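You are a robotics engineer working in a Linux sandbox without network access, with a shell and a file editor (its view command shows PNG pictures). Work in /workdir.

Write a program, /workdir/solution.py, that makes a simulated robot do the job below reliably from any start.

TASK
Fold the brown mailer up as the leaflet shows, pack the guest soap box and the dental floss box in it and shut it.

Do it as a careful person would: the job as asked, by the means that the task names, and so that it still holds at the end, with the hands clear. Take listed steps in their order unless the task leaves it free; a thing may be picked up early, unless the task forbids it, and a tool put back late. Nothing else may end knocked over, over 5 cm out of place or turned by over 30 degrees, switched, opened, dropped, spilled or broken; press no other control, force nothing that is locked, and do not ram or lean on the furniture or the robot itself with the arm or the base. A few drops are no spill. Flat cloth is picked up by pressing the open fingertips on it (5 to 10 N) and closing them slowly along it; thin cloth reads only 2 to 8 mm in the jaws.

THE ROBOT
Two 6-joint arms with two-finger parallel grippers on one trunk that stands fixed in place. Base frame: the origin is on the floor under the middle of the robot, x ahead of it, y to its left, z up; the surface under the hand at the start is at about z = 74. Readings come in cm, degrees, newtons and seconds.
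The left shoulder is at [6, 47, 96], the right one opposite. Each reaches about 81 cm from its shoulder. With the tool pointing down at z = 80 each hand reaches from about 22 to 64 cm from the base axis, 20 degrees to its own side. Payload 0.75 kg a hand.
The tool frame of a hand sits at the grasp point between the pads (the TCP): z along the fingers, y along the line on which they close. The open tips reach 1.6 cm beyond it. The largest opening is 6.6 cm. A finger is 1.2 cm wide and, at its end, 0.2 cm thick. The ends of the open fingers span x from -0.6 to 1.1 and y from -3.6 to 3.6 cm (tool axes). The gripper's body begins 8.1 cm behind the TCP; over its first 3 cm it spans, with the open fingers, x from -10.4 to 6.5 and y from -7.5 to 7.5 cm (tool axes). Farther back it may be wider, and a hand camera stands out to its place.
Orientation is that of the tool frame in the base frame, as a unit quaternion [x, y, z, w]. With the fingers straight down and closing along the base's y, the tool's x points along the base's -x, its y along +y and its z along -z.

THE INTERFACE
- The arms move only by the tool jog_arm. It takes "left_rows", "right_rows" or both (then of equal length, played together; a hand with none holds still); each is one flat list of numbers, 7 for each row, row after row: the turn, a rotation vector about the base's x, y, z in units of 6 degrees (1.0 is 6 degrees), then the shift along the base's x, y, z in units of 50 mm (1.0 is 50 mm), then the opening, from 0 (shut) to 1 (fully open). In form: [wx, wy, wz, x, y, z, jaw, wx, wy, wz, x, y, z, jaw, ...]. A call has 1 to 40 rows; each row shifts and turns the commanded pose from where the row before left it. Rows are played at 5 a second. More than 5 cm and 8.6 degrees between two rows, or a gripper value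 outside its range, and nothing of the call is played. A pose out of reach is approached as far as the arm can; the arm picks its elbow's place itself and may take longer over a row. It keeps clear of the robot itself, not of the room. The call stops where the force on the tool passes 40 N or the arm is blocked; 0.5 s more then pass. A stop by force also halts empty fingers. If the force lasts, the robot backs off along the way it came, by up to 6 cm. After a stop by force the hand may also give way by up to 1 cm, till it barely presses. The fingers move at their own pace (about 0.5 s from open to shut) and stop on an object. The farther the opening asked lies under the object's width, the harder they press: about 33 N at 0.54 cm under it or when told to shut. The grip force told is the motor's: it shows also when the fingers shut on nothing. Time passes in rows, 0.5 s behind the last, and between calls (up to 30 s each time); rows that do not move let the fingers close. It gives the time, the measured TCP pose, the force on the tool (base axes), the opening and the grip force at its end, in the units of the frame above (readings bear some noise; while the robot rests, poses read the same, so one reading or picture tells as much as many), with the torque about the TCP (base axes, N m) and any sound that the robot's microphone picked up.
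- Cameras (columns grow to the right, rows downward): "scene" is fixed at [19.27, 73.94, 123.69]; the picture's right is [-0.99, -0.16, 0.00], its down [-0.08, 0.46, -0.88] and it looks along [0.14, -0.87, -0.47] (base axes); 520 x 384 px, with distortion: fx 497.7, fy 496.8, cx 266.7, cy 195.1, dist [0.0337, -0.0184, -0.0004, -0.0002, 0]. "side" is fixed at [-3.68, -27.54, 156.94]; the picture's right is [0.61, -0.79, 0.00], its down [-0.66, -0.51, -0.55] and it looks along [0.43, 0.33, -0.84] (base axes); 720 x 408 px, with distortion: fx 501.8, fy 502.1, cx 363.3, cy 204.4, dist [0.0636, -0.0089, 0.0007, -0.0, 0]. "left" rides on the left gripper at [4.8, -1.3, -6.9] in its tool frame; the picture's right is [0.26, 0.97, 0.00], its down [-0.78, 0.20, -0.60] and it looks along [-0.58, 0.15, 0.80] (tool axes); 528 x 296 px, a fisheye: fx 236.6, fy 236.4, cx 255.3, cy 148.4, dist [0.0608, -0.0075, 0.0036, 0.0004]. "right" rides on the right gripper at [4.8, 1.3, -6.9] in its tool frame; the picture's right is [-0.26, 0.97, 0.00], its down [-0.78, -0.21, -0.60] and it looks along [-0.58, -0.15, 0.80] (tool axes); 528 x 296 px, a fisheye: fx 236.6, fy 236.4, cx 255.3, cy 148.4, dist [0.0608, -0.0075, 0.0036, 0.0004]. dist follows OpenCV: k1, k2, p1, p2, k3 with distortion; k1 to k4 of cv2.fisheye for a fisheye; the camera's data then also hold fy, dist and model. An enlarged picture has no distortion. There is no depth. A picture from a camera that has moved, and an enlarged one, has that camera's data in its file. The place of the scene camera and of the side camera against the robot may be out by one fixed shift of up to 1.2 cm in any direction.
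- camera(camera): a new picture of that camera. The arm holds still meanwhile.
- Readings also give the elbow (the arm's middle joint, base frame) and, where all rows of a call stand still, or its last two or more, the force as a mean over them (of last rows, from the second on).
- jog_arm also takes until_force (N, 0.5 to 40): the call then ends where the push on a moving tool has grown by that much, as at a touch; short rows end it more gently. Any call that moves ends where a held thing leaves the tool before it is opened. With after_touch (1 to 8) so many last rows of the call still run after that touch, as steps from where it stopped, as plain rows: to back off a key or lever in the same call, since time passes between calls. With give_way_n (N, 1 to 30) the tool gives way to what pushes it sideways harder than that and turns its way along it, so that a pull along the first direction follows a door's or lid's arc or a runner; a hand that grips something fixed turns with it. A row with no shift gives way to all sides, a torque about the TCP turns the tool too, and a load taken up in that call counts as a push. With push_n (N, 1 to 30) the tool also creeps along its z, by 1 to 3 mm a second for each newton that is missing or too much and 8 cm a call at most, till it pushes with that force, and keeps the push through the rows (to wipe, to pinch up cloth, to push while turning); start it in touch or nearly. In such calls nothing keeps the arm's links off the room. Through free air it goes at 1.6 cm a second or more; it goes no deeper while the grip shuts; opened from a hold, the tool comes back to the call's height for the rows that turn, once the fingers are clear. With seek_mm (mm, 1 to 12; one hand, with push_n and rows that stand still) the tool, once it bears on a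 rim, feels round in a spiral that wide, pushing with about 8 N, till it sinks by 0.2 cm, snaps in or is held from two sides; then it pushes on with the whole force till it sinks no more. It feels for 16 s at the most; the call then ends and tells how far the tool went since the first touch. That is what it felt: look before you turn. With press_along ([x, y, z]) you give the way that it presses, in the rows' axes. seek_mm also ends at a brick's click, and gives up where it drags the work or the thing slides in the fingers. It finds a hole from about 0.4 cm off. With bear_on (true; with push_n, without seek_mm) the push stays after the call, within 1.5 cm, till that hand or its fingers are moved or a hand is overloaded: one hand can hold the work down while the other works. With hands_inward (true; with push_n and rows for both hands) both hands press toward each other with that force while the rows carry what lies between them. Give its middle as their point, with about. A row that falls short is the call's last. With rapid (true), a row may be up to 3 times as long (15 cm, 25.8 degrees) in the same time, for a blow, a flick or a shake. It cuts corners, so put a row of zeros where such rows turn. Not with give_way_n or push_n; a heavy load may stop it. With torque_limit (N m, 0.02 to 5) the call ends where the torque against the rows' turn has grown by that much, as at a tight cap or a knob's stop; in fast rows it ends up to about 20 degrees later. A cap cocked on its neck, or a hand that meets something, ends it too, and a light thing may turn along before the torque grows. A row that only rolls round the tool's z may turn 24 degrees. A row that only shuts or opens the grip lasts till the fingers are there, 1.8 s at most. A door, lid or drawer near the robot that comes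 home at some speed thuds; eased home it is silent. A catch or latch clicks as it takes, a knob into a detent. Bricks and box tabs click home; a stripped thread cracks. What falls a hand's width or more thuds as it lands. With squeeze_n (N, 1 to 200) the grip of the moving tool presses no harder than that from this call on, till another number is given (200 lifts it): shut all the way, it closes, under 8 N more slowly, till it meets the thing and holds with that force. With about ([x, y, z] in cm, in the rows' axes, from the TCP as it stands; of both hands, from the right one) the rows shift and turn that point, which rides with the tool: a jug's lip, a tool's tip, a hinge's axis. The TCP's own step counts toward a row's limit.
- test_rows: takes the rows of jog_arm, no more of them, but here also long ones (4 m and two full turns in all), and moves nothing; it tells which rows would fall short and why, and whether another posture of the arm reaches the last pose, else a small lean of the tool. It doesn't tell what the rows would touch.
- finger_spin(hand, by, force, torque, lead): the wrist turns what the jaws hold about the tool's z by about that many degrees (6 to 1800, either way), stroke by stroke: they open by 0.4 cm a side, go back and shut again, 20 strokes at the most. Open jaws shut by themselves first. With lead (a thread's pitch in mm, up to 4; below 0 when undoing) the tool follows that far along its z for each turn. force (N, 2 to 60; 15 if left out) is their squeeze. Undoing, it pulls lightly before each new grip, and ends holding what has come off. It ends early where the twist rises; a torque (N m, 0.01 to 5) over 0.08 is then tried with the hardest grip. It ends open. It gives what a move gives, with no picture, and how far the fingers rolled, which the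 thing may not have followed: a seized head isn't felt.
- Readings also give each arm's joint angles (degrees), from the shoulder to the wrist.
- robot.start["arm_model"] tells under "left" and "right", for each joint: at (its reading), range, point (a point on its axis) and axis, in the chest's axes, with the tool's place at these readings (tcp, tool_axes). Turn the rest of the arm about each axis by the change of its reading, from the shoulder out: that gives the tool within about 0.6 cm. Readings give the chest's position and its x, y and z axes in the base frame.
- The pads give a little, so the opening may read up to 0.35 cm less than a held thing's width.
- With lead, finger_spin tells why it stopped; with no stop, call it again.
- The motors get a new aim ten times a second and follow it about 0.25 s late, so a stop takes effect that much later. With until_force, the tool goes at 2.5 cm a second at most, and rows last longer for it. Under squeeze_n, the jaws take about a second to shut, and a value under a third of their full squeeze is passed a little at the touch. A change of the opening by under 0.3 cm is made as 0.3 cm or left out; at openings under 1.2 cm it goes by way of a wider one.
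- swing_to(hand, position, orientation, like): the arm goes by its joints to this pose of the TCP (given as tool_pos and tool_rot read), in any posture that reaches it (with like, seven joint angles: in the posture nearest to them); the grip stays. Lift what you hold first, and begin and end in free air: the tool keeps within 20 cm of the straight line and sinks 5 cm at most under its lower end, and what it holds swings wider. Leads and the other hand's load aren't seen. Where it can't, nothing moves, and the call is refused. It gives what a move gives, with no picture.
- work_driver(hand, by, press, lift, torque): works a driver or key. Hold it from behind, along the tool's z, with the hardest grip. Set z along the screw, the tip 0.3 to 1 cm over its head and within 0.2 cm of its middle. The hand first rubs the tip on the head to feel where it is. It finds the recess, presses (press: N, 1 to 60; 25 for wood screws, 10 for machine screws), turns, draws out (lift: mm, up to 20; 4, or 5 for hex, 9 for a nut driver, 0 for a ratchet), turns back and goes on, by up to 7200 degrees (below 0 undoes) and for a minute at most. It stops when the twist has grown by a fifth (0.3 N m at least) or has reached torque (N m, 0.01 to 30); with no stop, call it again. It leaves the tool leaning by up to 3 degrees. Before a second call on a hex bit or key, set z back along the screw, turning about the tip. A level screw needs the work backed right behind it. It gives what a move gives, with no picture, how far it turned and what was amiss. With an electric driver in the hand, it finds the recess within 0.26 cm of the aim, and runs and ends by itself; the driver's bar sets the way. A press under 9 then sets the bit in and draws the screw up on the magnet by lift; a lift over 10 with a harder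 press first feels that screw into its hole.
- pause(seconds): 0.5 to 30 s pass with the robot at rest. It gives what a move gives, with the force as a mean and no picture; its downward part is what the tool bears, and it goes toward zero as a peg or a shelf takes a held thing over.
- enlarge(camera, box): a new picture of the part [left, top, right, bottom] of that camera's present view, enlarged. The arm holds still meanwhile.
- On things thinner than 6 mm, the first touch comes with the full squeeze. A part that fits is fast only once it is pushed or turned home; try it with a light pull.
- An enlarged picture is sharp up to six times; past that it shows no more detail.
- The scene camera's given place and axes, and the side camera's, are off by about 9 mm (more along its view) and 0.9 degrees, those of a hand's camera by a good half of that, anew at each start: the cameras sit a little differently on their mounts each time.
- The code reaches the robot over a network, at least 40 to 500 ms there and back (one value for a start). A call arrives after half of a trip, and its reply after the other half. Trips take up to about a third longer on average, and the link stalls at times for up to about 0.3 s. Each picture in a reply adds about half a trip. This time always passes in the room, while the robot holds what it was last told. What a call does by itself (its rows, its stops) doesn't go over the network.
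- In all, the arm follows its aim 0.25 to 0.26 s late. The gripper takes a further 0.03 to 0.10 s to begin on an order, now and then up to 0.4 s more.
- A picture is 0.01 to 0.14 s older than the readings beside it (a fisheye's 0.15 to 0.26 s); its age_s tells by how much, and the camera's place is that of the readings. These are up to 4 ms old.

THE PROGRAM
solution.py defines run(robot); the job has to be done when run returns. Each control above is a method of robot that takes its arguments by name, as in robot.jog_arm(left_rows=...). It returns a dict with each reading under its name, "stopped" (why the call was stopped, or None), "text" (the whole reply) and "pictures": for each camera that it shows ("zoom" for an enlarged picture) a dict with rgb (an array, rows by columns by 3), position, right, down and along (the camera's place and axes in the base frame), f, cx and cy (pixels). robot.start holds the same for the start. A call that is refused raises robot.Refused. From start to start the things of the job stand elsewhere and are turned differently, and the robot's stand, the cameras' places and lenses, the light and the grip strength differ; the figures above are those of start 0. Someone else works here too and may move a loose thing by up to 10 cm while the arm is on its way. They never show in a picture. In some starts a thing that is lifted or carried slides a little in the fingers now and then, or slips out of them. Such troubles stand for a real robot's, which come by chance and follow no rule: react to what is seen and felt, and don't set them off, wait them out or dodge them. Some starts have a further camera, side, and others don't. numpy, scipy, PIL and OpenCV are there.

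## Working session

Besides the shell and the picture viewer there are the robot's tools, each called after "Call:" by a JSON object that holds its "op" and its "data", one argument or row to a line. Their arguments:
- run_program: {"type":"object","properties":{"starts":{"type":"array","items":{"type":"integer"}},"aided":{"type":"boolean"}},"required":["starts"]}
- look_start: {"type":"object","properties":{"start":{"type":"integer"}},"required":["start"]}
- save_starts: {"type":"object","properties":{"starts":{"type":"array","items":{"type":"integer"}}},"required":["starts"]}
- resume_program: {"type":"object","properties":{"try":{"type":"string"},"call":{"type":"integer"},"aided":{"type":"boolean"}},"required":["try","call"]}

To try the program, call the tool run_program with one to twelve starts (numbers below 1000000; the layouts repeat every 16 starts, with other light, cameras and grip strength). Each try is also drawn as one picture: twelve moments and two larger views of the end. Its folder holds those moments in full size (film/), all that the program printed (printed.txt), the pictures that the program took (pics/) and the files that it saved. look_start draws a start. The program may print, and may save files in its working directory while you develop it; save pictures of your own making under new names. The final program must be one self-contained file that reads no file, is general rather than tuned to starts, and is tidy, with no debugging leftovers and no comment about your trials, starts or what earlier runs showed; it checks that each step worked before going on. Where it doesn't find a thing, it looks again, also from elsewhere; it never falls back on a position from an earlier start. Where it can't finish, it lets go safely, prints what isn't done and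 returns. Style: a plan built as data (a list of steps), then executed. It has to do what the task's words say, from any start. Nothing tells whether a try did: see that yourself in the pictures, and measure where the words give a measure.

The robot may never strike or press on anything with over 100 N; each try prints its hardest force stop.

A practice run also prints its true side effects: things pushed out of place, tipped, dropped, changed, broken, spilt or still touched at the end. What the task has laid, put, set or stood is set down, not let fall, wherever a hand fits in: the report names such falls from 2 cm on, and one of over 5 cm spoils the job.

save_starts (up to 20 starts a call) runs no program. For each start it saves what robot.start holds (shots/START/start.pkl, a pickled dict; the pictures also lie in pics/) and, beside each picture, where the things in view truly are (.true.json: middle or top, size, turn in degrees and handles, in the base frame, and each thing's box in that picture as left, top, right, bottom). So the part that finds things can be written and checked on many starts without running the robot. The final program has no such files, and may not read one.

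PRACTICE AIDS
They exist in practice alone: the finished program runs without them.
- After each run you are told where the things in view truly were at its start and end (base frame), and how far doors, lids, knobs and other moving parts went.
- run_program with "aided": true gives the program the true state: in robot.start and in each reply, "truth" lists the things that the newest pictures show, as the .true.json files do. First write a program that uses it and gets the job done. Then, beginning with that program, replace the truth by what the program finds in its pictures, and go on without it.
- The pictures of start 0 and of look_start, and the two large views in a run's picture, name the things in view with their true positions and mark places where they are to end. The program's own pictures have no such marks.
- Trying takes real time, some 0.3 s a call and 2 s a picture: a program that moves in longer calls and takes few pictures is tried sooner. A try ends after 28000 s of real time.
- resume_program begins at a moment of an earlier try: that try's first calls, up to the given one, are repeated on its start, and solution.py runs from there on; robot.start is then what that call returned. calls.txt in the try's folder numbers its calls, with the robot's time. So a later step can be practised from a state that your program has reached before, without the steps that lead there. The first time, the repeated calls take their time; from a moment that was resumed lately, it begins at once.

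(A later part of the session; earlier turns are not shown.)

```bash
cd /workdir && cat src/d_steps.py
```

```text
# ---------------------------------------------------------------- the steps

def pointing(heading, dip, roll=0, lean=0):
    """Tool axes in the mailer's frame, as for the left hand.

    heading 0 points to the lid and 90 inward, dip 90 is straight down; roll 0 has the hand camera
    underneath; lean then tips the whole hand toward the robot."""
    return rot_y(-lean) @ rot_z(-heading) @ rot_y(90 + dip) @ rot_z(roll)


def slide_in(start, distance):
    """A fingertip is set on the table and slid ahead along it."""
    ahead = unit(start.axes[:, 2] * (1, 1, 0))
    start = start.but(point=(*start.point[:2], TABLE + 0.15))
    return [start.moved(3 * UP), start.moved(0.9 * UP), start.but(force=-5 * UP, rows=3),
            start.moved(distance * ahead, force=4 * ahead - 3 * UP, pace=0.7)]


WALLS = {'back': 1, 'front': -1}
FRONT_PIN = ('pin', (2.1, 5.8), (92, 44, -105), 0, 27)
LOOKOUTS = {'walls': (pointing(85, 68), (0, 7, 2), 27), 'lid': (pointing(80, 48), (2, 2, 7), 29)}


class Job:
    def __init__(self, robot):
        self.arms = Arms(robot)
        self.eyes = Eyes(robot, self.arms)
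        self.mailer = None
        self.holds = {}

    # -------- helpers

    def aim(self, hand, point, axes, opening, finger=0, force=(0, 0, 0), mailer=None, **more):
        """A pose given in the mailer's frame as for the left hand, mirrored for the right one."""
        mailer = mailer or self.mailer
        s, frame = SIDE[hand], mailer.axes
        mirror = np.diag([1, s, 1])
        return Aim(mailer.at(*mirror @ point), frame @ mirror @ axes @ mirror, opening, s * finger,
                   frame @ mirror @ force, **more)

    def seen_by(self, hand, panel, u, v, z, mailer=None):
        """Where a point of the flat blank is in the mailer's frame, both mirrored for the right hand."""
        s, mailer = SIDE[hand], mailer or self.mailer
        return mailer.local(mailer.point(panel, u, s * v, z)) * (1, s, 1)

    def obstacles(self):
        frames = self.mailer.frames()
        points = np.vstack([PANEL_POINTS[name] @ axes.T + shift for name, (axes, shift) in frames.items()])
        return np.c_[points, np.full(len(points), 0.3)]

    def travel(self, paths):
        self.arms.travel(paths, self.obstacles())

    def follow(self, hand, path, settle_at=None, **options):
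        """Travels to the path's first pose and goes through the others."""
        self.travel({hand: path})
        if settle_at is not None:
            if settle_at:
                self.arms.stroke({hand: path[1:settle_at + 1]})
            self.arms.settle(hand)
        rest = path[(settle_at or 0) + 1:]
        if rest:
            self.arms.stroke({hand: rest}, **options)

    def sight(self, hand, axes, target, distance, mailer=None):
        """The pose from which a hand's camera sees a place in the mailer's frame over its fingertips."""
        camera = vec(*target) - axes @ CLEAR_SIGHT * distance
        return self.aim(hand, camera + axes @ (TIP - (4.8, -1.3, -6.9)), axes, FULL_OPEN, mailer=mailer)

    def views_from(self, axes, target, distance, mailer=None):
        self.travel({hand: [self.sight(hand, axes, target, distance, mailer)] for hand in SIDE if hand not in self.holds})
        self.arms.wait(0.5)
        return [self.eyes.view(hand) for hand in SIDE]

    def stand_by(self, *hands):
        self.travel({hand: [self.sight(hand, *LOOKOUTS['walls'])] for hand in hands})

    def look(self, lookout='walls'):
        self.mailer = self.eyes.track(self.views_from(*LOOKOUTS[lookout]), self.mailer)

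    def survey(self):
        for hand in SIDE:
            self.arms.anchor(hand)
        first = [View(picture) for picture in self.arms.robot.start['pictures'].values()]
        self.mailer = Mailer(34, 0, 0)
        views = self.views_from(pointing(90, 90), (2, 0, 0), 40)
        self.mailer, match = search_blank(first + views)
        x, y, _ = self.mailer.at(4, 0, 0)
        middle = Mailer(np.clip(x, 34, 42), np.clip(y, -7, 7), 0)
        for axes, target, distance in [(pointing(90, 72, 65), (-3, 6, 0), 21), (pointing(90, 88), (0, 7, 0), 19),
                                       (pointing(100, 55, -20), (2, 0, 5), 22), (pointing(100, 50, -90), (9, 5, 0), 22),
                                       (pointing(90, 75, -70), (5, 7, 0), 22), (pointing(30, 75, -50), (4, 12, 0), 22)]:
            views += self.views_from(axes, target, distance, middle)
        self.mailer, share = self.eyes.calibrate(views, self.mailer)

    # -------- holding the mailer

    def hold(self, hand, how, *where):
        """Has one hand hold the mailer, and the other stand by."""
        if self.holds != {hand: (how, where)}:
            self.let_go()
            self.stand_by(OTHER[hand])
            self.follow(hand, getattr(self, how)(hand, *where), 1)
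            self.holds = {hand: (how, where)}

    def let_go(self):
        for hand in self.holds:
            free = self.arms[hand].aim.but(force=(0, 0, 0), rows=3)
            free = free.moved(0.8 * UP) if self.holds[hand][0] == 'pin' else free.but(opening=3)
            self.arms.stroke({hand: [free, free.backed(6, pace=3, rows=1).moved(2 * UP)]})
        self.holds = {}

    def pin(self, hand, place, posture, opening=0, force=22):
        """Presses the card down with both fingertips; place is that of the one nearer the lid."""
        axes = pointing(*posture)
        on = self.aim(hand, (*place, CARD + 0.5 * abs(axes[2, 0])), axes, opening, 1).by_finger(0)
        return [on.backed(4).moved(3 * UP), on.moved(0.8 * UP), on.but(force=-force * UP, rows=4)]

    def clamp(self, hand, wall):
        if wall == 'front':
            point = self.seen_by(hand, 'front', -HALF_DEPTH - 3.4, 3.6, CARD / 2)
            grip = self.aim(hand, point, pointing(90, 54, 0, 90 - self.mailer['front']), 3)
        else:
            grip = self.aim(hand, (-0.8, EAR_HINGE, 3.2), pointing(90, 88, -90, 25), 3)
        return [grip.backed(6), grip, grip.but(opening=0, rows=3), grip.but(opening=0, force=-14 * UP, rows=3)]

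    def drag(self, x, y, heading):
        self.let_go()
        self.look()
        spot = (8, 10.6, CARD + 0.2) if self.mailer['back'] < 10 else (0, 12, CARD + 0.2)
        start, shape = self.mailer.state[:3], self.mailer.copy()
        paths = {}
        for hand in SIDE:
            path = []
            for part in np.linspace(0, 1, 5):
                shape.state[:3] = start + part * (vec(x, y, heading) - start)
                path.append(self.aim(hand, spot, pointing(95, 65), 0, force=-5 * UP, mailer=shape, pace=1, rows=2))
            path[1:] = [b.but(force=b.force + 3 * unit(b.point - a.point + 1e-9)) for a, b in zip(path, path[1:])]
            paths[hand] = [path[0].moved(lift * UP, force=(0, 0, 0)) for lift in (3, 0.8)] + path \
                + [path[-1].but(force=-5 * UP)] + [path[-1].moved(lift * UP, force=(0, 0, 0), pace=3) for lift in (0.8, 4)]
        self.travel(paths)
        self.mailer = shape
        self.arms.stroke({hand: path[1:] for hand, path in paths.items()})

    # -------- folding

    def flick(self, hand, edge, heading, length, angle=50, push=14):
        """Lifts a flap off the table by a fingertip pushed on its edge, and lets it spring back part way."""
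        held = self.arms[OTHER[hand]].aim
        touch = self.aim(hand, (*edge, 0.15), pointing(heading, 68, -90), 5.5, 1)
        ahead = unit(touch.axes[:, 2] * (1, 1, 0))

        def braced(path):
            self.arms.stroke({hand: path, OTHER[hand]: [held.but(force=held.force - 0.5 * aim.force * (1, 1, 0), rows=1)
                                                        for aim in path]})

        before = touch.moved(-0.6 * ahead)
        self.follow(hand, [before.moved(3 * UP), before.moved(0.8 * UP)], 1)
        braced([before.but(force=-6 * UP, rows=3), touch.but(force=5 * ahead - 5 * UP, rows=3),
                touch.but(force=push * ahead - 4.5 * UP, rows=5)])
        touch = touch.moved((self.arms[hand].pose(touch.finger).point - touch.point) * (1, 1, 0))
        path = []
        for a in np.linspace(0, angle, 8)[1:]:
            along = ahead * cos(a) - UP * sin(a)
            path.append(touch.moved(length * (ahead - along), force=push * along, pace=0.5))
        braced(path + [path[-1].but(rows=8), path[3], path[3].moved(-1.5 * ahead, force=(0, 0, 0), rows=3)])

    def flick_ear(self, hand, wall):
        s = WALLS[wall]
        self.hold(OTHER[hand], 'pin', (7.5 * s + 2.75, 4), (90, 60), 5.5)
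        self.look()
        self.flick(hand, (7.5 * s, 13.2), 90, 4.7)
        self.mailer[f'{hand} {wall} ear'] = 14

    def twist_ear(self, hand, wall):
        s = WALLS[wall]
        self.hold(OTHER[hand], 'pin', (1.5 - 2 * s, 3), (90, 52), 3)
        self.look()
        ear, shape = f'{hand} {wall} ear', self.mailer.copy()

        def at(angle, bend, opening, radius=2.2, **more):
            shape[wall], shape[ear] = angle, bend
            point = self.seen_by(hand, ear, 8 * s, EAR_HINGE + radius, 0, shape)
            return self.aim(hand, point, pointing(90, 42, -90 * s, angle * s), opening, s, **more)

        path = slide_in(at(0, 0, 5, 5.6), 2.2) + [at(0, 30, 4, pace=0.6), at(0, 42, 0, rows=4), at(0, 42, 0, rows=2)]
        self.follow(hand, path + [at(angle, 42, 0) for angle in (20, 40, 58)], 1)
        self.arms.wait(4)
        self.arms.stroke({hand: [at(45, 42, 0), at(28, 42, 0), at(28, 20, 5, rows=3), at(28, 20, 5).backed(5)]})
        self.mailer[wall], self.mailer[ear] = 24, 19

    def raise_back(self, hand):
        self.hold(OTHER[hand], 'pin', (-2, -3.5), (15, 46, 80), 0, 24)
        self.look()
        start = self.mailer['back']

        def at(angle, radius, v=7.2, behind=0.15, push=0, **more):
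            point = vec(HALF_DEPTH, v, CARD / 2) + rot_y(-angle) @ (radius, 0, -behind)
            axes = pointing(90, np.interp(angle, (0, 50, 100, 140), (34, 27, 27, 32)),
                            np.interp(angle, (10, 90, 140), (-90, -10, 15)))
            return self.aim(hand, point, axes, 6.6, 1, rot_y(-angle) @ UP * push / radius, **more)

        path = [at(start, 8, 17, 1.5).moved(2 * UP), at(start, 8, 14, 1.5), at(start, 7.5, behind=1.2)]
        path += [at(angle, np.interp(angle, (45, 80), (7, 4.8)), push=spring(17, angle), pace=0.7)
                 for angle in np.linspace(start + 15, 128, 8)]
        self.follow(hand, path + [at(142, 4.8, push=spring(17, 200), rows=5)], 1)
        self.arms.wait(9)
        self.arms.stroke({hand: [at(angle, 4.8, push=spring(17, 2 * angle - 170)) for angle in (125, 100, 80)]
                          + [at(62, 7), at(62, 7, 16, pace=3)]})
        self.mailer['back'] = 72

    def raise_front(self, hand):
        self.hold(OTHER[hand], *FRONT_PIN)
        self.look()
        start = self.mailer['front']
        axes = pointing(12, 60, -90)

        def at(angle, under=1.3, push=0, **more):
            edge = vec(-HALF_DEPTH, -2.6, CARD / 2) + rot_y(angle) @ (-5.75, 0, -CARD / 2)
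            point = edge + under * (axes[:, 2] if angle < 60 else rot_y(angle)[:, 0])
            return self.aim(hand, point, axes, 6, 1, rot_y(angle) @ UP * push / 5, **{'pace': 0.7, **more})

        under = np.clip(5.75 * sin(start) - 0.4, 0.3, 1.3)
        entry = at(start, under).moved(-1.2 * self.mailer.axes[:, 0])
        path = [entry.moved(3 * UP), entry, at(start + 4, under + 0.3)]
        path += [at(angle, push=spring(17, angle - start)) for angle in np.linspace(start + 18, 128, 8)]
        self.follow(hand, path + [at(144, push=spring(17, 220), rows=5)], 1)
        self.arms.wait(9)
        self.arms.stroke({hand: [at(angle, push=spring(17, 2 * angle - 170)) for angle in (125, 100, 80)]
                          + [at(55, -1.5, pace=2)]})
        self.mailer['front'] = 78

    def fold_ear(self, hand, wall):
        self.hold(OTHER[hand], 'pin', (0.3, 2.5), (90, 70, 60, 12), 0, 20)
        self.look()
        s = WALLS[wall]
        ear, shape = f'{hand} {wall} ear', self.mailer.copy()
        rest, start = self.mailer[wall], min(self.mailer[ear], 60)

        def at(angle, opening=0.0, upright=rest, behind=0.15, **more):
            shape[ear], shape[wall] = angle, upright
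            point = self.seen_by(hand, ear, s * 8.4, EAR_HINGE + 3.2, CARD / 2 - behind, shape)
            return self.aim(hand, point, pointing(90, 27, 0, s * (upright - 90)), opening, -s, **{'pace': 0.8, **more})

        path = [at(start, behind=2).backed(4), at(start, behind=2, pace=1.5)]
        path += [at(angle) for angle in np.linspace(start + 10, 80, 4)]
        squeeze = [at(80, 5.2, rows=3), at(100, 5.2), at(112, 4.1, 86, rows=2), at(126, 3.3, 93, rows=2)]
        self.follow(hand, path + squeeze + [at(141, 2.2, 93, rows=4)])
        self.arms.wait(6)
        self.arms.stroke({hand: squeeze[::-1] + [at(65, 5.2).backed(4, pace=2)]})
        self.mailer[ear] = 78

    def flick_side(self, hand):
        self.hold(OTHER[hand], 'pin', (0.2, 3), (90, 60), 5.5)
        self.look()
        self.flick(hand, (-2.6, 20.85), 90, 5.55)
        self.mailer[hand + ' inner'] = 12

    def roll_side(self, hand, *hold):
        self.hold(OTHER[hand], *hold)
        self.look()
        shape = self.mailer.copy()

        def at(v, z, dip, opening, **more):
            axes = pointing(90, dip, -90) @ rot_y(-np.interp(v, (10, 18), (25, 5)))
            return self.aim(hand, (0, v, z), axes, opening, -1, **{'pace': 0.8, **more})

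        def on(outer, curl, radius=3.9):
            shape[hand + ' outer'], shape[hand + ' top'], shape[hand + ' inner'] = outer, curl, curl
            return self.seen_by(hand, hand + ' inner', 0, 15.31 + radius, -0.1, shape)[1:]

        path = [at(24, 4, 40, 0), at(22.3, 0.6, 40, 0), at(20.4, 0.6, 40, 0), at(19.4, 1.6, 40, 0), at(*on(17, 8), 38, 0),
                at(*on(30, 12), 38, 1), at(*on(46, 20), 38, 3), at(*on(58, 30), 38, 4.5), at(*on(70, 39), 42, 4.8),
                at(*on(82, 47), 55, 4.8), at(*on(88, 55), 70, 4.3), at(*on(90, 64), 82, 3.7), at(*on(90, 73), 90, 3)]
        pinch = path[-1].by_finger(SIDE[hand])
        path += [pinch.but(opening=0.95, rows=6), at(8.35, 2.7, 90, 0.3, rows=2), at(8.35, 2.7, 90, 0.3, rows=3)]
        self.follow(hand, path, 1)
        self.arms.wait(2)
        self.arms.stroke({hand: [at(7.2, 3, 90, 2.6, rows=3), at(7.2, 3, 90, 2.6).backed(6), at(12, 10, 75, 2.6, pace=3)]})
        for name in ('outer', 'top', 'inner'):
            self.mailer[f'{hand} {name}'] = 90


def panel_points(outline, gap=1.5):
    """Points spread over a panel."""
    low, high = outline.min(0), outline.max(0)
    grid = corners(*[np.linspace(a, b, int((b - a) / gap) + 2) for a, b in zip(low, high)], (CARD / 2,))
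    inside = [cv2.pointPolygonTest(outline.astype(np.float32), tuple(p[:2]), True) > -0.2 for p in grid]
    return np.vstack([grid[inside], np.c_[outline, np.full(len(outline), CARD / 2)]])


PANEL_POINTS = {name: panel_points(panel['outline']) for name, panel in PANELS.items()}

PLAN = [('survey',), ('drag', 33, -2, 0), ('flick_ear', 'left', 'back'), ('twist_ear', 'left', 'back'), ('drag', 40.5, 0, 0),
        ('flick_side', 'right'), ('flick_side', 'left'), ('flick_ear', 'left', 'front'), ('twist_ear', 'left', 'front'),
        ('raise_back', 'left'), ('raise_front', 'left'),
        ('fold_ear', 'right', 'front'), ('fold_ear', 'right', 'back'), ('fold_ear', 'left', 'front'), ('fold_ear', 'left', 'back'),
        ('roll_side', 'left', 'clamp', 'front'), ('roll_side', 'right', 'clamp', 'front')]
```

```bash
cd /workdir && cat src/c_vision.py; cat tools/mk.py; ls sim tools exp runs | head -120
```

```text
# ---------------------------------------------------------------- seeing

CALIBRATION_DOUBT = np.tile(np.r_[[1.5] * 6, [0.4] * 3, [0.5] * 3], 2)     # per hand: joints, camera place, turn
VIEW_DOUBT = np.r_[[0.06] * 3, [0.2] * 3]
CLEAR_SIGHT = vec(-0.38, 0.08, 0.92)                                       # tool axes: just past the fingertips


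def depth_inside(outline, points):
    """How far points lie inside a convex outline (below 0 outside)."""
    sides = np.roll(outline, -1, 0) - outline
    normals = np.c_[sides[:, 1], -sides[:, 0]] / np.linalg.norm(sides, axis=1)[:, None]
    return ((outline * normals).sum(1) - points[..., :2] @ normals.T).min(-1)


def blank_edges(gap=0.5):
    """Points along the blank's cut edges: place, outward normal and panel number."""
    found = []
    for number, panel in enumerate(PANELS.values()):
        for a, b in zip(panel['outline'], np.roll(panel['outline'], -1, 0)):
            length, along = np.linalg.norm(b - a), unit(b - a)
            count, out = max(1, int((length - 0.2) / gap)), vec(along[1], -along[0])
            for k in range(count):
                u, v = place = a + along * (length / 2 + (k - (count - 1) / 2) * gap)
                free = all(depth_inside(p['outline'], place + 0.05 * out) < 0 for p in PANELS.values())
                tab, notch = abs(u) < 1.2 and abs(v) > 20, u < -10 and abs(v) < 1.4
                if free and not tab and not notch:
                    found.append((u, v, *out, number))
    for s in (1, -1):
        found += [(u, s * v, 0, s * out, 0) for u in (-0.6, -0.2, 0.2, 0.6) for v, out in ((8, 1), (8.44, -1))]
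        found += [(out * 1.07, s * 8.22, -out, 0, 0) for out in (1, -1)]
    found = np.array(found)
    return np.c_[found[:, :2], np.full(len(found), CARD / 2)], np.c_[found[:, 2:4], 0 * found[:, 0]], \
        found[:, 4].astype(int)


def carried_by(crease, panel):
    return panel is not None and (panel == crease or carried_by(crease, PANELS[panel]['parent']))


EDGE_PLACE, EDGE_OUT, EDGE_PANEL = blank_edges()
EDGE_CARRIED = np.array([[carried_by(crease, panel) for crease in CREASES] for panel in PANELS])[EDGE_PANEL]


def sample(image, pixels):
    pixels = pixels.astype(np.float32).reshape(len(pixels), -1, 2)
    return cv2.remap(image, pixels[..., 0], pixels[..., 1], cv2.INTER_LINEAR, borderMode=cv2.BORDER_CONSTANT)


def ramp(values, low, high):
    return np.clip((values - low) / (high - low), 0, 1)


class View:
    """A picture, where it was taken from, and what its colours say."""

    def __init__(self, picture, hand=None, reading=None):
        self.picture, self.hand, self.reading = picture, hand, reading
        self.place = vec(*picture['position'])
        left, _, right = np.linalg.svd(np.stack([picture[key] for key in ('right', 'down', 'along')], 1))
        self.axes = left @ right
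        self.nudge = np.zeros(6)
        if hand:
            tcp, tool = forward(hand, reading)[:2]
            self.mount = ((self.place - tcp) @ tool, tool.T @ self.axes)
        red, green, blue = np.moveaxis(cv2.GaussianBlur(picture['rgb'].astype(np.float32), (0, 0), 0.8) + 4, 2, 0)
        self.warmth, self.yellowness, self.light = np.log(red / green), np.log(green / blue), np.log(red + 15)
        self.card = ramp(self.warmth, -0.08, 0.1) * ramp(self.warmth + self.yellowness, 0.22, 0.38) \
            * ramp(self.yellowness, 0.1, 0.2)
        self.table = (self.warmth < -0.05) & (self.yellowness > 0.07)
        grey = cv2.blur(np.abs(red - green) + np.abs(green - blue), (3, 3)) < 0.22 * green + 2
        robot = cv2.morphologyEx((grey & (green < 95)).astype(np.uint8), cv2.MORPH_OPEN, np.ones((7, 7)))
        self.open = cv2.erode(1 - robot, np.ones((7, 7)), borderValue=0).astype(np.float32)

    def locate(self, calibration):
        """Places a hand's camera by the arm's joint offsets and the camera's own."""
        tcp, self.tool, self.joint_axes, self.joint_places = forward(self.hand, self.reading + calibration[:6])
        own = calibration[6:] + self.nudge
        self.place = tcp + self.tool @ (self.mount[0] + own[:3])
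        self.axes = self.tool @ from_rotvec(own[3:]) @ self.mount[1]

    def project(self, points):
        picture = self.picture
        x, y, z = np.moveaxis((points - self.place) @ self.axes, -1, 0)
        if picture.get('model') == 'fisheye':
            radius = np.hypot(x, y) + 1e-9
            angle = np.arctan2(radius, z)
            scale = angle * np.polyval([*picture['dist'][::-1], 1], angle ** 2) / radius
        else:
            z = np.maximum(z, 0.01)
            k1, k2 = picture.get('dist', (0, 0))[:2]
            scale = np.polyval([k2, k1, 1], np.minimum((x * x + y * y) / z ** 2, 1.5)) / z
        return np.stack([picture['f'] * x * scale + picture['cx'],
                         picture.get('fy', picture['f']) * y * scale + picture['cy']], -1)


class Edges:
    """The mailer's cut edges as one view should show them."""

    def __init__(self, view, frames):
        axes, shifts = (np.array(part) for part in zip(*frames.values()))
        own = axes[EDGE_PANEL]
        middle = np.einsum('nij,nj->ni', own, EDGE_PLACE) + shifts[EDGE_PANEL]
        out = np.einsum('nij,nj->ni', own, EDGE_OUT)
        face = own[:, :, 2] * np.sign(((view.place - middle) * own[:, :, 2]).sum(1))[:, None]
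        points = middle + face * CARD / 2
        distance = np.linalg.norm(points - view.place, axis=1)
        rays = (points - view.place) / distance[:, None]
        hidden, backed = np.zeros((2, len(points)), bool)
        for number, panel in enumerate(PANELS.values()):
            eye, local = (view.place - shifts[number]) @ axes[number], rays @ axes[number]
            reach = (CARD / 2 - eye[2]) / (local[:, 2] + 1e-9)
            within = depth_inside(panel['outline'], eye + local * reach[:, None])
            met = (within > -0.25) & (reach > 0) & (EDGE_PANEL != number)
            hidden |= met & (reach < distance - 0.1)
            backed |= met
        pixels = view.project(points)
        self.index = np.nonzero(~hidden & (sample(view.open, pixels)[:, 0] > 0.5) & ((rays * face).sum(1) < -0.12))[0]
        self.points, self.pixels, self.backed, out, face = (
            part[self.index] for part in (points, pixels, backed, out, face))
        slopes = np.stack([(view.project(self.points + 0.01 * e) - self.pixels) / 0.01 for e in np.eye(3)], -1)
        along = np.einsum('nij,nj->ni', slopes, np.cross(out, face))
        self.along = along / np.linalg.norm(along, axis=1)[:, None]
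        across = self.along[:, ::-1] * (1, -1)
        self.across = across * np.sign(np.einsum('ni,nij,nj->n', across, slopes, out))[:, None]
        self.pull = np.einsum('ni,nij->nj', self.across, slopes)
        self.cut_shows = -(self.pull * face).sum(1) * CARD > 0.8
        self.view, self.frames = view, frames

    def strength(self, reach):
        """How much each place across each edge looks like that edge, in steps of a pixel."""
        steps = np.arange(-reach - 5, reach + 6)
        pixels = self.pixels[:, None] + self.across[:, None] * steps[None, :, None]
        light, card, free = (sum(sample(image, pixels + k * self.along[:, None]) for k in (-1.5, 0, 1.5)) / 3
                             for image in (self.view.light, self.view.card, self.view.open))

        def at(values, offset):
            return values[:, 5 + offset:len(steps) - 5 + offset]

        darker = (at(light, -1) - at(light, 1)) / 0.25
        shade = np.where(self.cut_shows[:, None], np.maximum(darker, 0), np.abs(darker) * 0.7)
        colour = np.maximum(at(card, -1) - at(card, 1), 0) * 1.5
        outline = np.where(self.backed[:, None], 1, 1 - 0.75 * at(card, 5))
        return (shade + colour) * outline * at(card, -3) * np.minimum(at(free, -2), at(free, 2))

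    def misfit(self, doubt):
        """How many pixels farther out each edge is seen, looking as far as its doubt asks, and how clearly."""
        reach = int(min(2.5 * doubt.max(), 45)) + 2
        strength, steps = self.strength(reach), np.arange(-reach, reach + 1)
        before, here, after = strength[:, :-2], strength[:, 1:-1], strength[:, 2:]
        liking = np.tanh(here) * (here >= before) * (here > after) * (here > 0.35) \
            * np.exp(-0.5 * (steps[1:-1] / (1.5 * doubt[:, None])) ** 2)
        best = (np.arange(len(here)), liking.argmax(1))
        bend = np.minimum(before[best] - 2 * here[best] + after[best], -1e-6)
        return steps[1:-1][best[1]] + 0.5 * (before[best] - after[best]) / bend * (liking[best] > 0), \
            np.tanh(here[best]) * (liking[best] > 0.05)

    def swing(self, axes, places):
        """Pixels that each edge moves outward per degree about each of some axes."""
        return np.radians(np.cross(self.points, self.pull) @ axes.T - self.pull @ np.cross(axes, places).T)

    def by_mailer(self):
        axes = np.array([UP] + [self.frames[name][0] @ PANELS[name]['axis'] for name in CREASES])
        places = np.array([own @ PANELS[name]['pivot'] + shift for name, (own, shift) in self.frames.items()])
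        swing = self.swing(axes, places)
        return np.c_[self.pull[:, :2], swing[:, 0], swing[:, 1:] * EDGE_CARRIED[self.index]]

    def by_calibration(self):
        view = self.view
        return -np.c_[self.swing(view.joint_axes, view.joint_places), self.pull @ view.tool,
                      self.swing(view.tool.T, np.tile(view.place, (3, 1)))]


def hand_slice(hand, first=0):
    return slice(first, first + 12) if hand == 'left' else slice(first + 12, first + 24)


def fit_mailer(views, guess, doubt, calibration, calibration_doubt=1e-3):
    """Fits the mailer (and the calibration, if in doubt) to the edges in some views.

    Returns the mailer, the calibration, and the share of the edges that are seen where they should be."""
    size = len(guess.state)
    prior = np.r_[guess.state, calibration, np.zeros(6 * len(views))]
    spread = np.r_[doubt, np.broadcast_to(calibration_doubt, 24), np.tile(VIEW_DOUBT, len(views))]
    values, mailer = prior.copy(), guess.copy()
    for width in (1, 1, 0.7, 0.5, 0.35, 0.25, 0.15, 0.08, 0.04, 0.02):
        normal, pull, agree = np.diag(spread ** -2.), (prior - values) / spread ** 2, []
        mailer.state = values[:size].copy()
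        frames, seen = mailer.frames(), []
        for k, view in enumerate(views):
            own = slice(size + 24 + 6 * k, size + 30 + 6 * k)
            view.nudge = values[own].copy()
            view.locate(values[hand_slice(view.hand, size)])
            edges = Edges(view, frames)
            if len(edges.index):
                slopes = np.zeros((len(edges.index), len(values)))
                slopes[:, :size] = edges.by_mailer()
                slopes[:, hand_slice(view.hand, size)] = edges.by_calibration()
                slopes[:, own] = slopes[:, hand_slice(view.hand, size)][:, 6:]
                leeway = np.minimum(width * np.linalg.norm(slopes * spread, axis=1), 18) + 1
                seen.append((slopes, leeway, *edges.misfit(leeway)))
        if not seen:
            return guess, calibration, 0.0
        slopes, leeway, misfit, clear = map(np.concatenate, zip(*seen))
        step = np.zeros(len(values))
        for scale in (2, 1.2, 0.8, 0.8):
            weights = clear / (0.4 * leeway + 0.6) ** 2 / (1 + ((misfit - slopes @ step) / (scale * leeway)) ** 2) ** 2
            step = np.linalg.solve(normal + slopes.T @ (slopes * weights[:, None]), pull + slopes.T @ (weights * misfit))
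        values += step
    mailer.state = values[:size].copy()
    return mailer, values[size:size + 24], np.mean((clear > 0) & (np.abs(misfit) < 1.5))


def table_grid(gap):
    """Points on the table's top in front of the robot, as rows of equal x."""
    x, y = np.meshgrid(np.arange(0, 95, gap), np.arange(-70, 70, gap), indexing='ij')
    return np.stack([x, y, np.full(x.shape, TABLE + CARD)], -1)


def search_blank(views):
    """The place of the flat blank that best explains where the views show card, and how well (up to 1)."""
    grid = table_grid(1.0)
    votes = np.array([[sample(image, view.project(grid)) for image in ((2 * view.card - 1) * view.open, view.open)]
                      for view in views]).sum(0)
    evidence = cv2.copyMakeBorder(votes[0] / np.maximum(votes[1], 1), 32, 32, 32, 32, cv2.BORDER_CONSTANT)
    best = (-1, None)
    for heading in range(-180, 180, 4):
        shape = np.zeros((65, 65), np.float32)
        for panel in PANELS.values():
            outline = panel['outline'] @ rot_z(heading)[:2, :2].T + 32
            cv2.fillConvexPoly(shape, np.round(outline[:, ::-1] * 16).astype(np.int32), 1, shift=4)
        pattern = 2 * shape - cv2.dilate(shape, np.ones((7, 7)))
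        _, score, _, (column, row) = cv2.minMaxLoc(cv2.matchTemplate(evidence, pattern, cv2.TM_CCORR))
        if score / np.abs(pattern).sum() > best[0]:
            best = (score / np.abs(pattern).sum(), Mailer(*grid[row, column, :2], heading))
    return best[::-1]


def doubts(place=0.5, heading=2.0, creases=2.0, special=None):
    doubt = np.r_[place, place, heading, np.full(len(CREASES), creases)]
    for crease, degrees in (special or {}).items():
        doubt[3 + CREASES.index(crease)] = degrees
    return doubt


class Eyes:
    """The hand cameras, and what has been learnt about them and the arms."""

    def __init__(self, robot, arms):
        self.robot, self.arms = robot, arms
        self.calibration = np.zeros(24)

    def view(self, hand):
        view = View(self.robot.camera(camera=hand)['pictures'][hand], hand, self.arms[hand].reading)
        view.locate(self.calibration[hand_slice(hand)])
        return view

    def calibrate(self, views, guess):
        mailer, self.calibration, share = fit_mailer(views, guess, doubts(1.5, 4, 0.01), np.zeros(24), CALIBRATION_DOUBT)
        for hand in SIDE:
            self.arms[hand].correct(self.calibration[hand_slice(hand)][:6])
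        return mailer, share

    def track(self, views, guess):
        return fit_mailer(views, guess, doubts(0.6, 3, 5), self.calibration)[0]
# mk.py FIRST LAST [run-folder to resume from] [truth=0]
import sys,base64,pickle,glob
a=[x for x in sys.argv[1:] if '=' not in x]; kw=dict(x.split('=') for x in sys.argv[1:] if '=' in x)
src=''.join(open(f).read() for f in sorted(glob.glob('/workdir/src/[a-d]_*.py'))); state=''
if len(a)>2:
    d=glob.glob(f'/workdir/runs/{a[2]}*')[0]; b=open(f'{d}/state{a[0]}.pkl','rb').read(); state=base64.b64encode(b).decode(); print('resume',d.split('/')[-1],'call',pickle.loads(b)[3]['n'])
extra=open(kw['extra']).read() if 'extra' in kw else ''
open('/workdir/solution.py','w').write(src+f'\nVERBOSE={[w for w in kw.get("v","").split(",") if w]}\nFIRST,LAST,USE_TRUTH,STATE={a[0]},{a[1]},{kw.get("truth",1)},{state!r}\n'+open('/workdir/exp/real.py').read()+extra)
exp:
base0.py
e1.py
e2.py
e3.py
e4.py
e5.py
e6.py
fits.pkl
geo.py
jl.py
kin.py
real.py
x1.py
x2.py
x3.py
x4.py
x5.py
x6.py
x7.py
x8.py

runs:
002_start12
003_start12
004_start12
005_start12
006_start7
007_start1
008_start1
009_start1
010_start1
011_start1
012_start1
013_start12
013_start23
014_start12
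015_start1
015_start12
016_start1
016_start12
017_start12
018_start1
018_start12
019_start1
019_start12
020_start1
021_start1
022_start1
023_start1
024_start1
025_start1
026_start1
027_start1
028_start1
029_start1
030_start1
031_start1
032_start1
033_start1
034_start1

sim:
dev.py
lsim.py
snap1.pkl
snap10.pkl
snap11.pkl
snap12.pkl
snap13.pkl
snap14.pkl
snap15.pkl
snap16.pkl
snap17.pkl
snap18.pkl
snap19.pkl
snap2.pkl
snap20.pkl
snap21.pkl
snap22.pkl
snap3.pkl
snap4.pkl
snap5.pkl
snap6.pkl
snap7.pkl
snap8.pkl
snap9.pkl

tools:
calfit.py
cam.py
e
ed.py
flatfit.py
log.sh
mk.py
post.py
servo.py
servo2.py
servo3.py
sheet.py
summ.py
v.py
```

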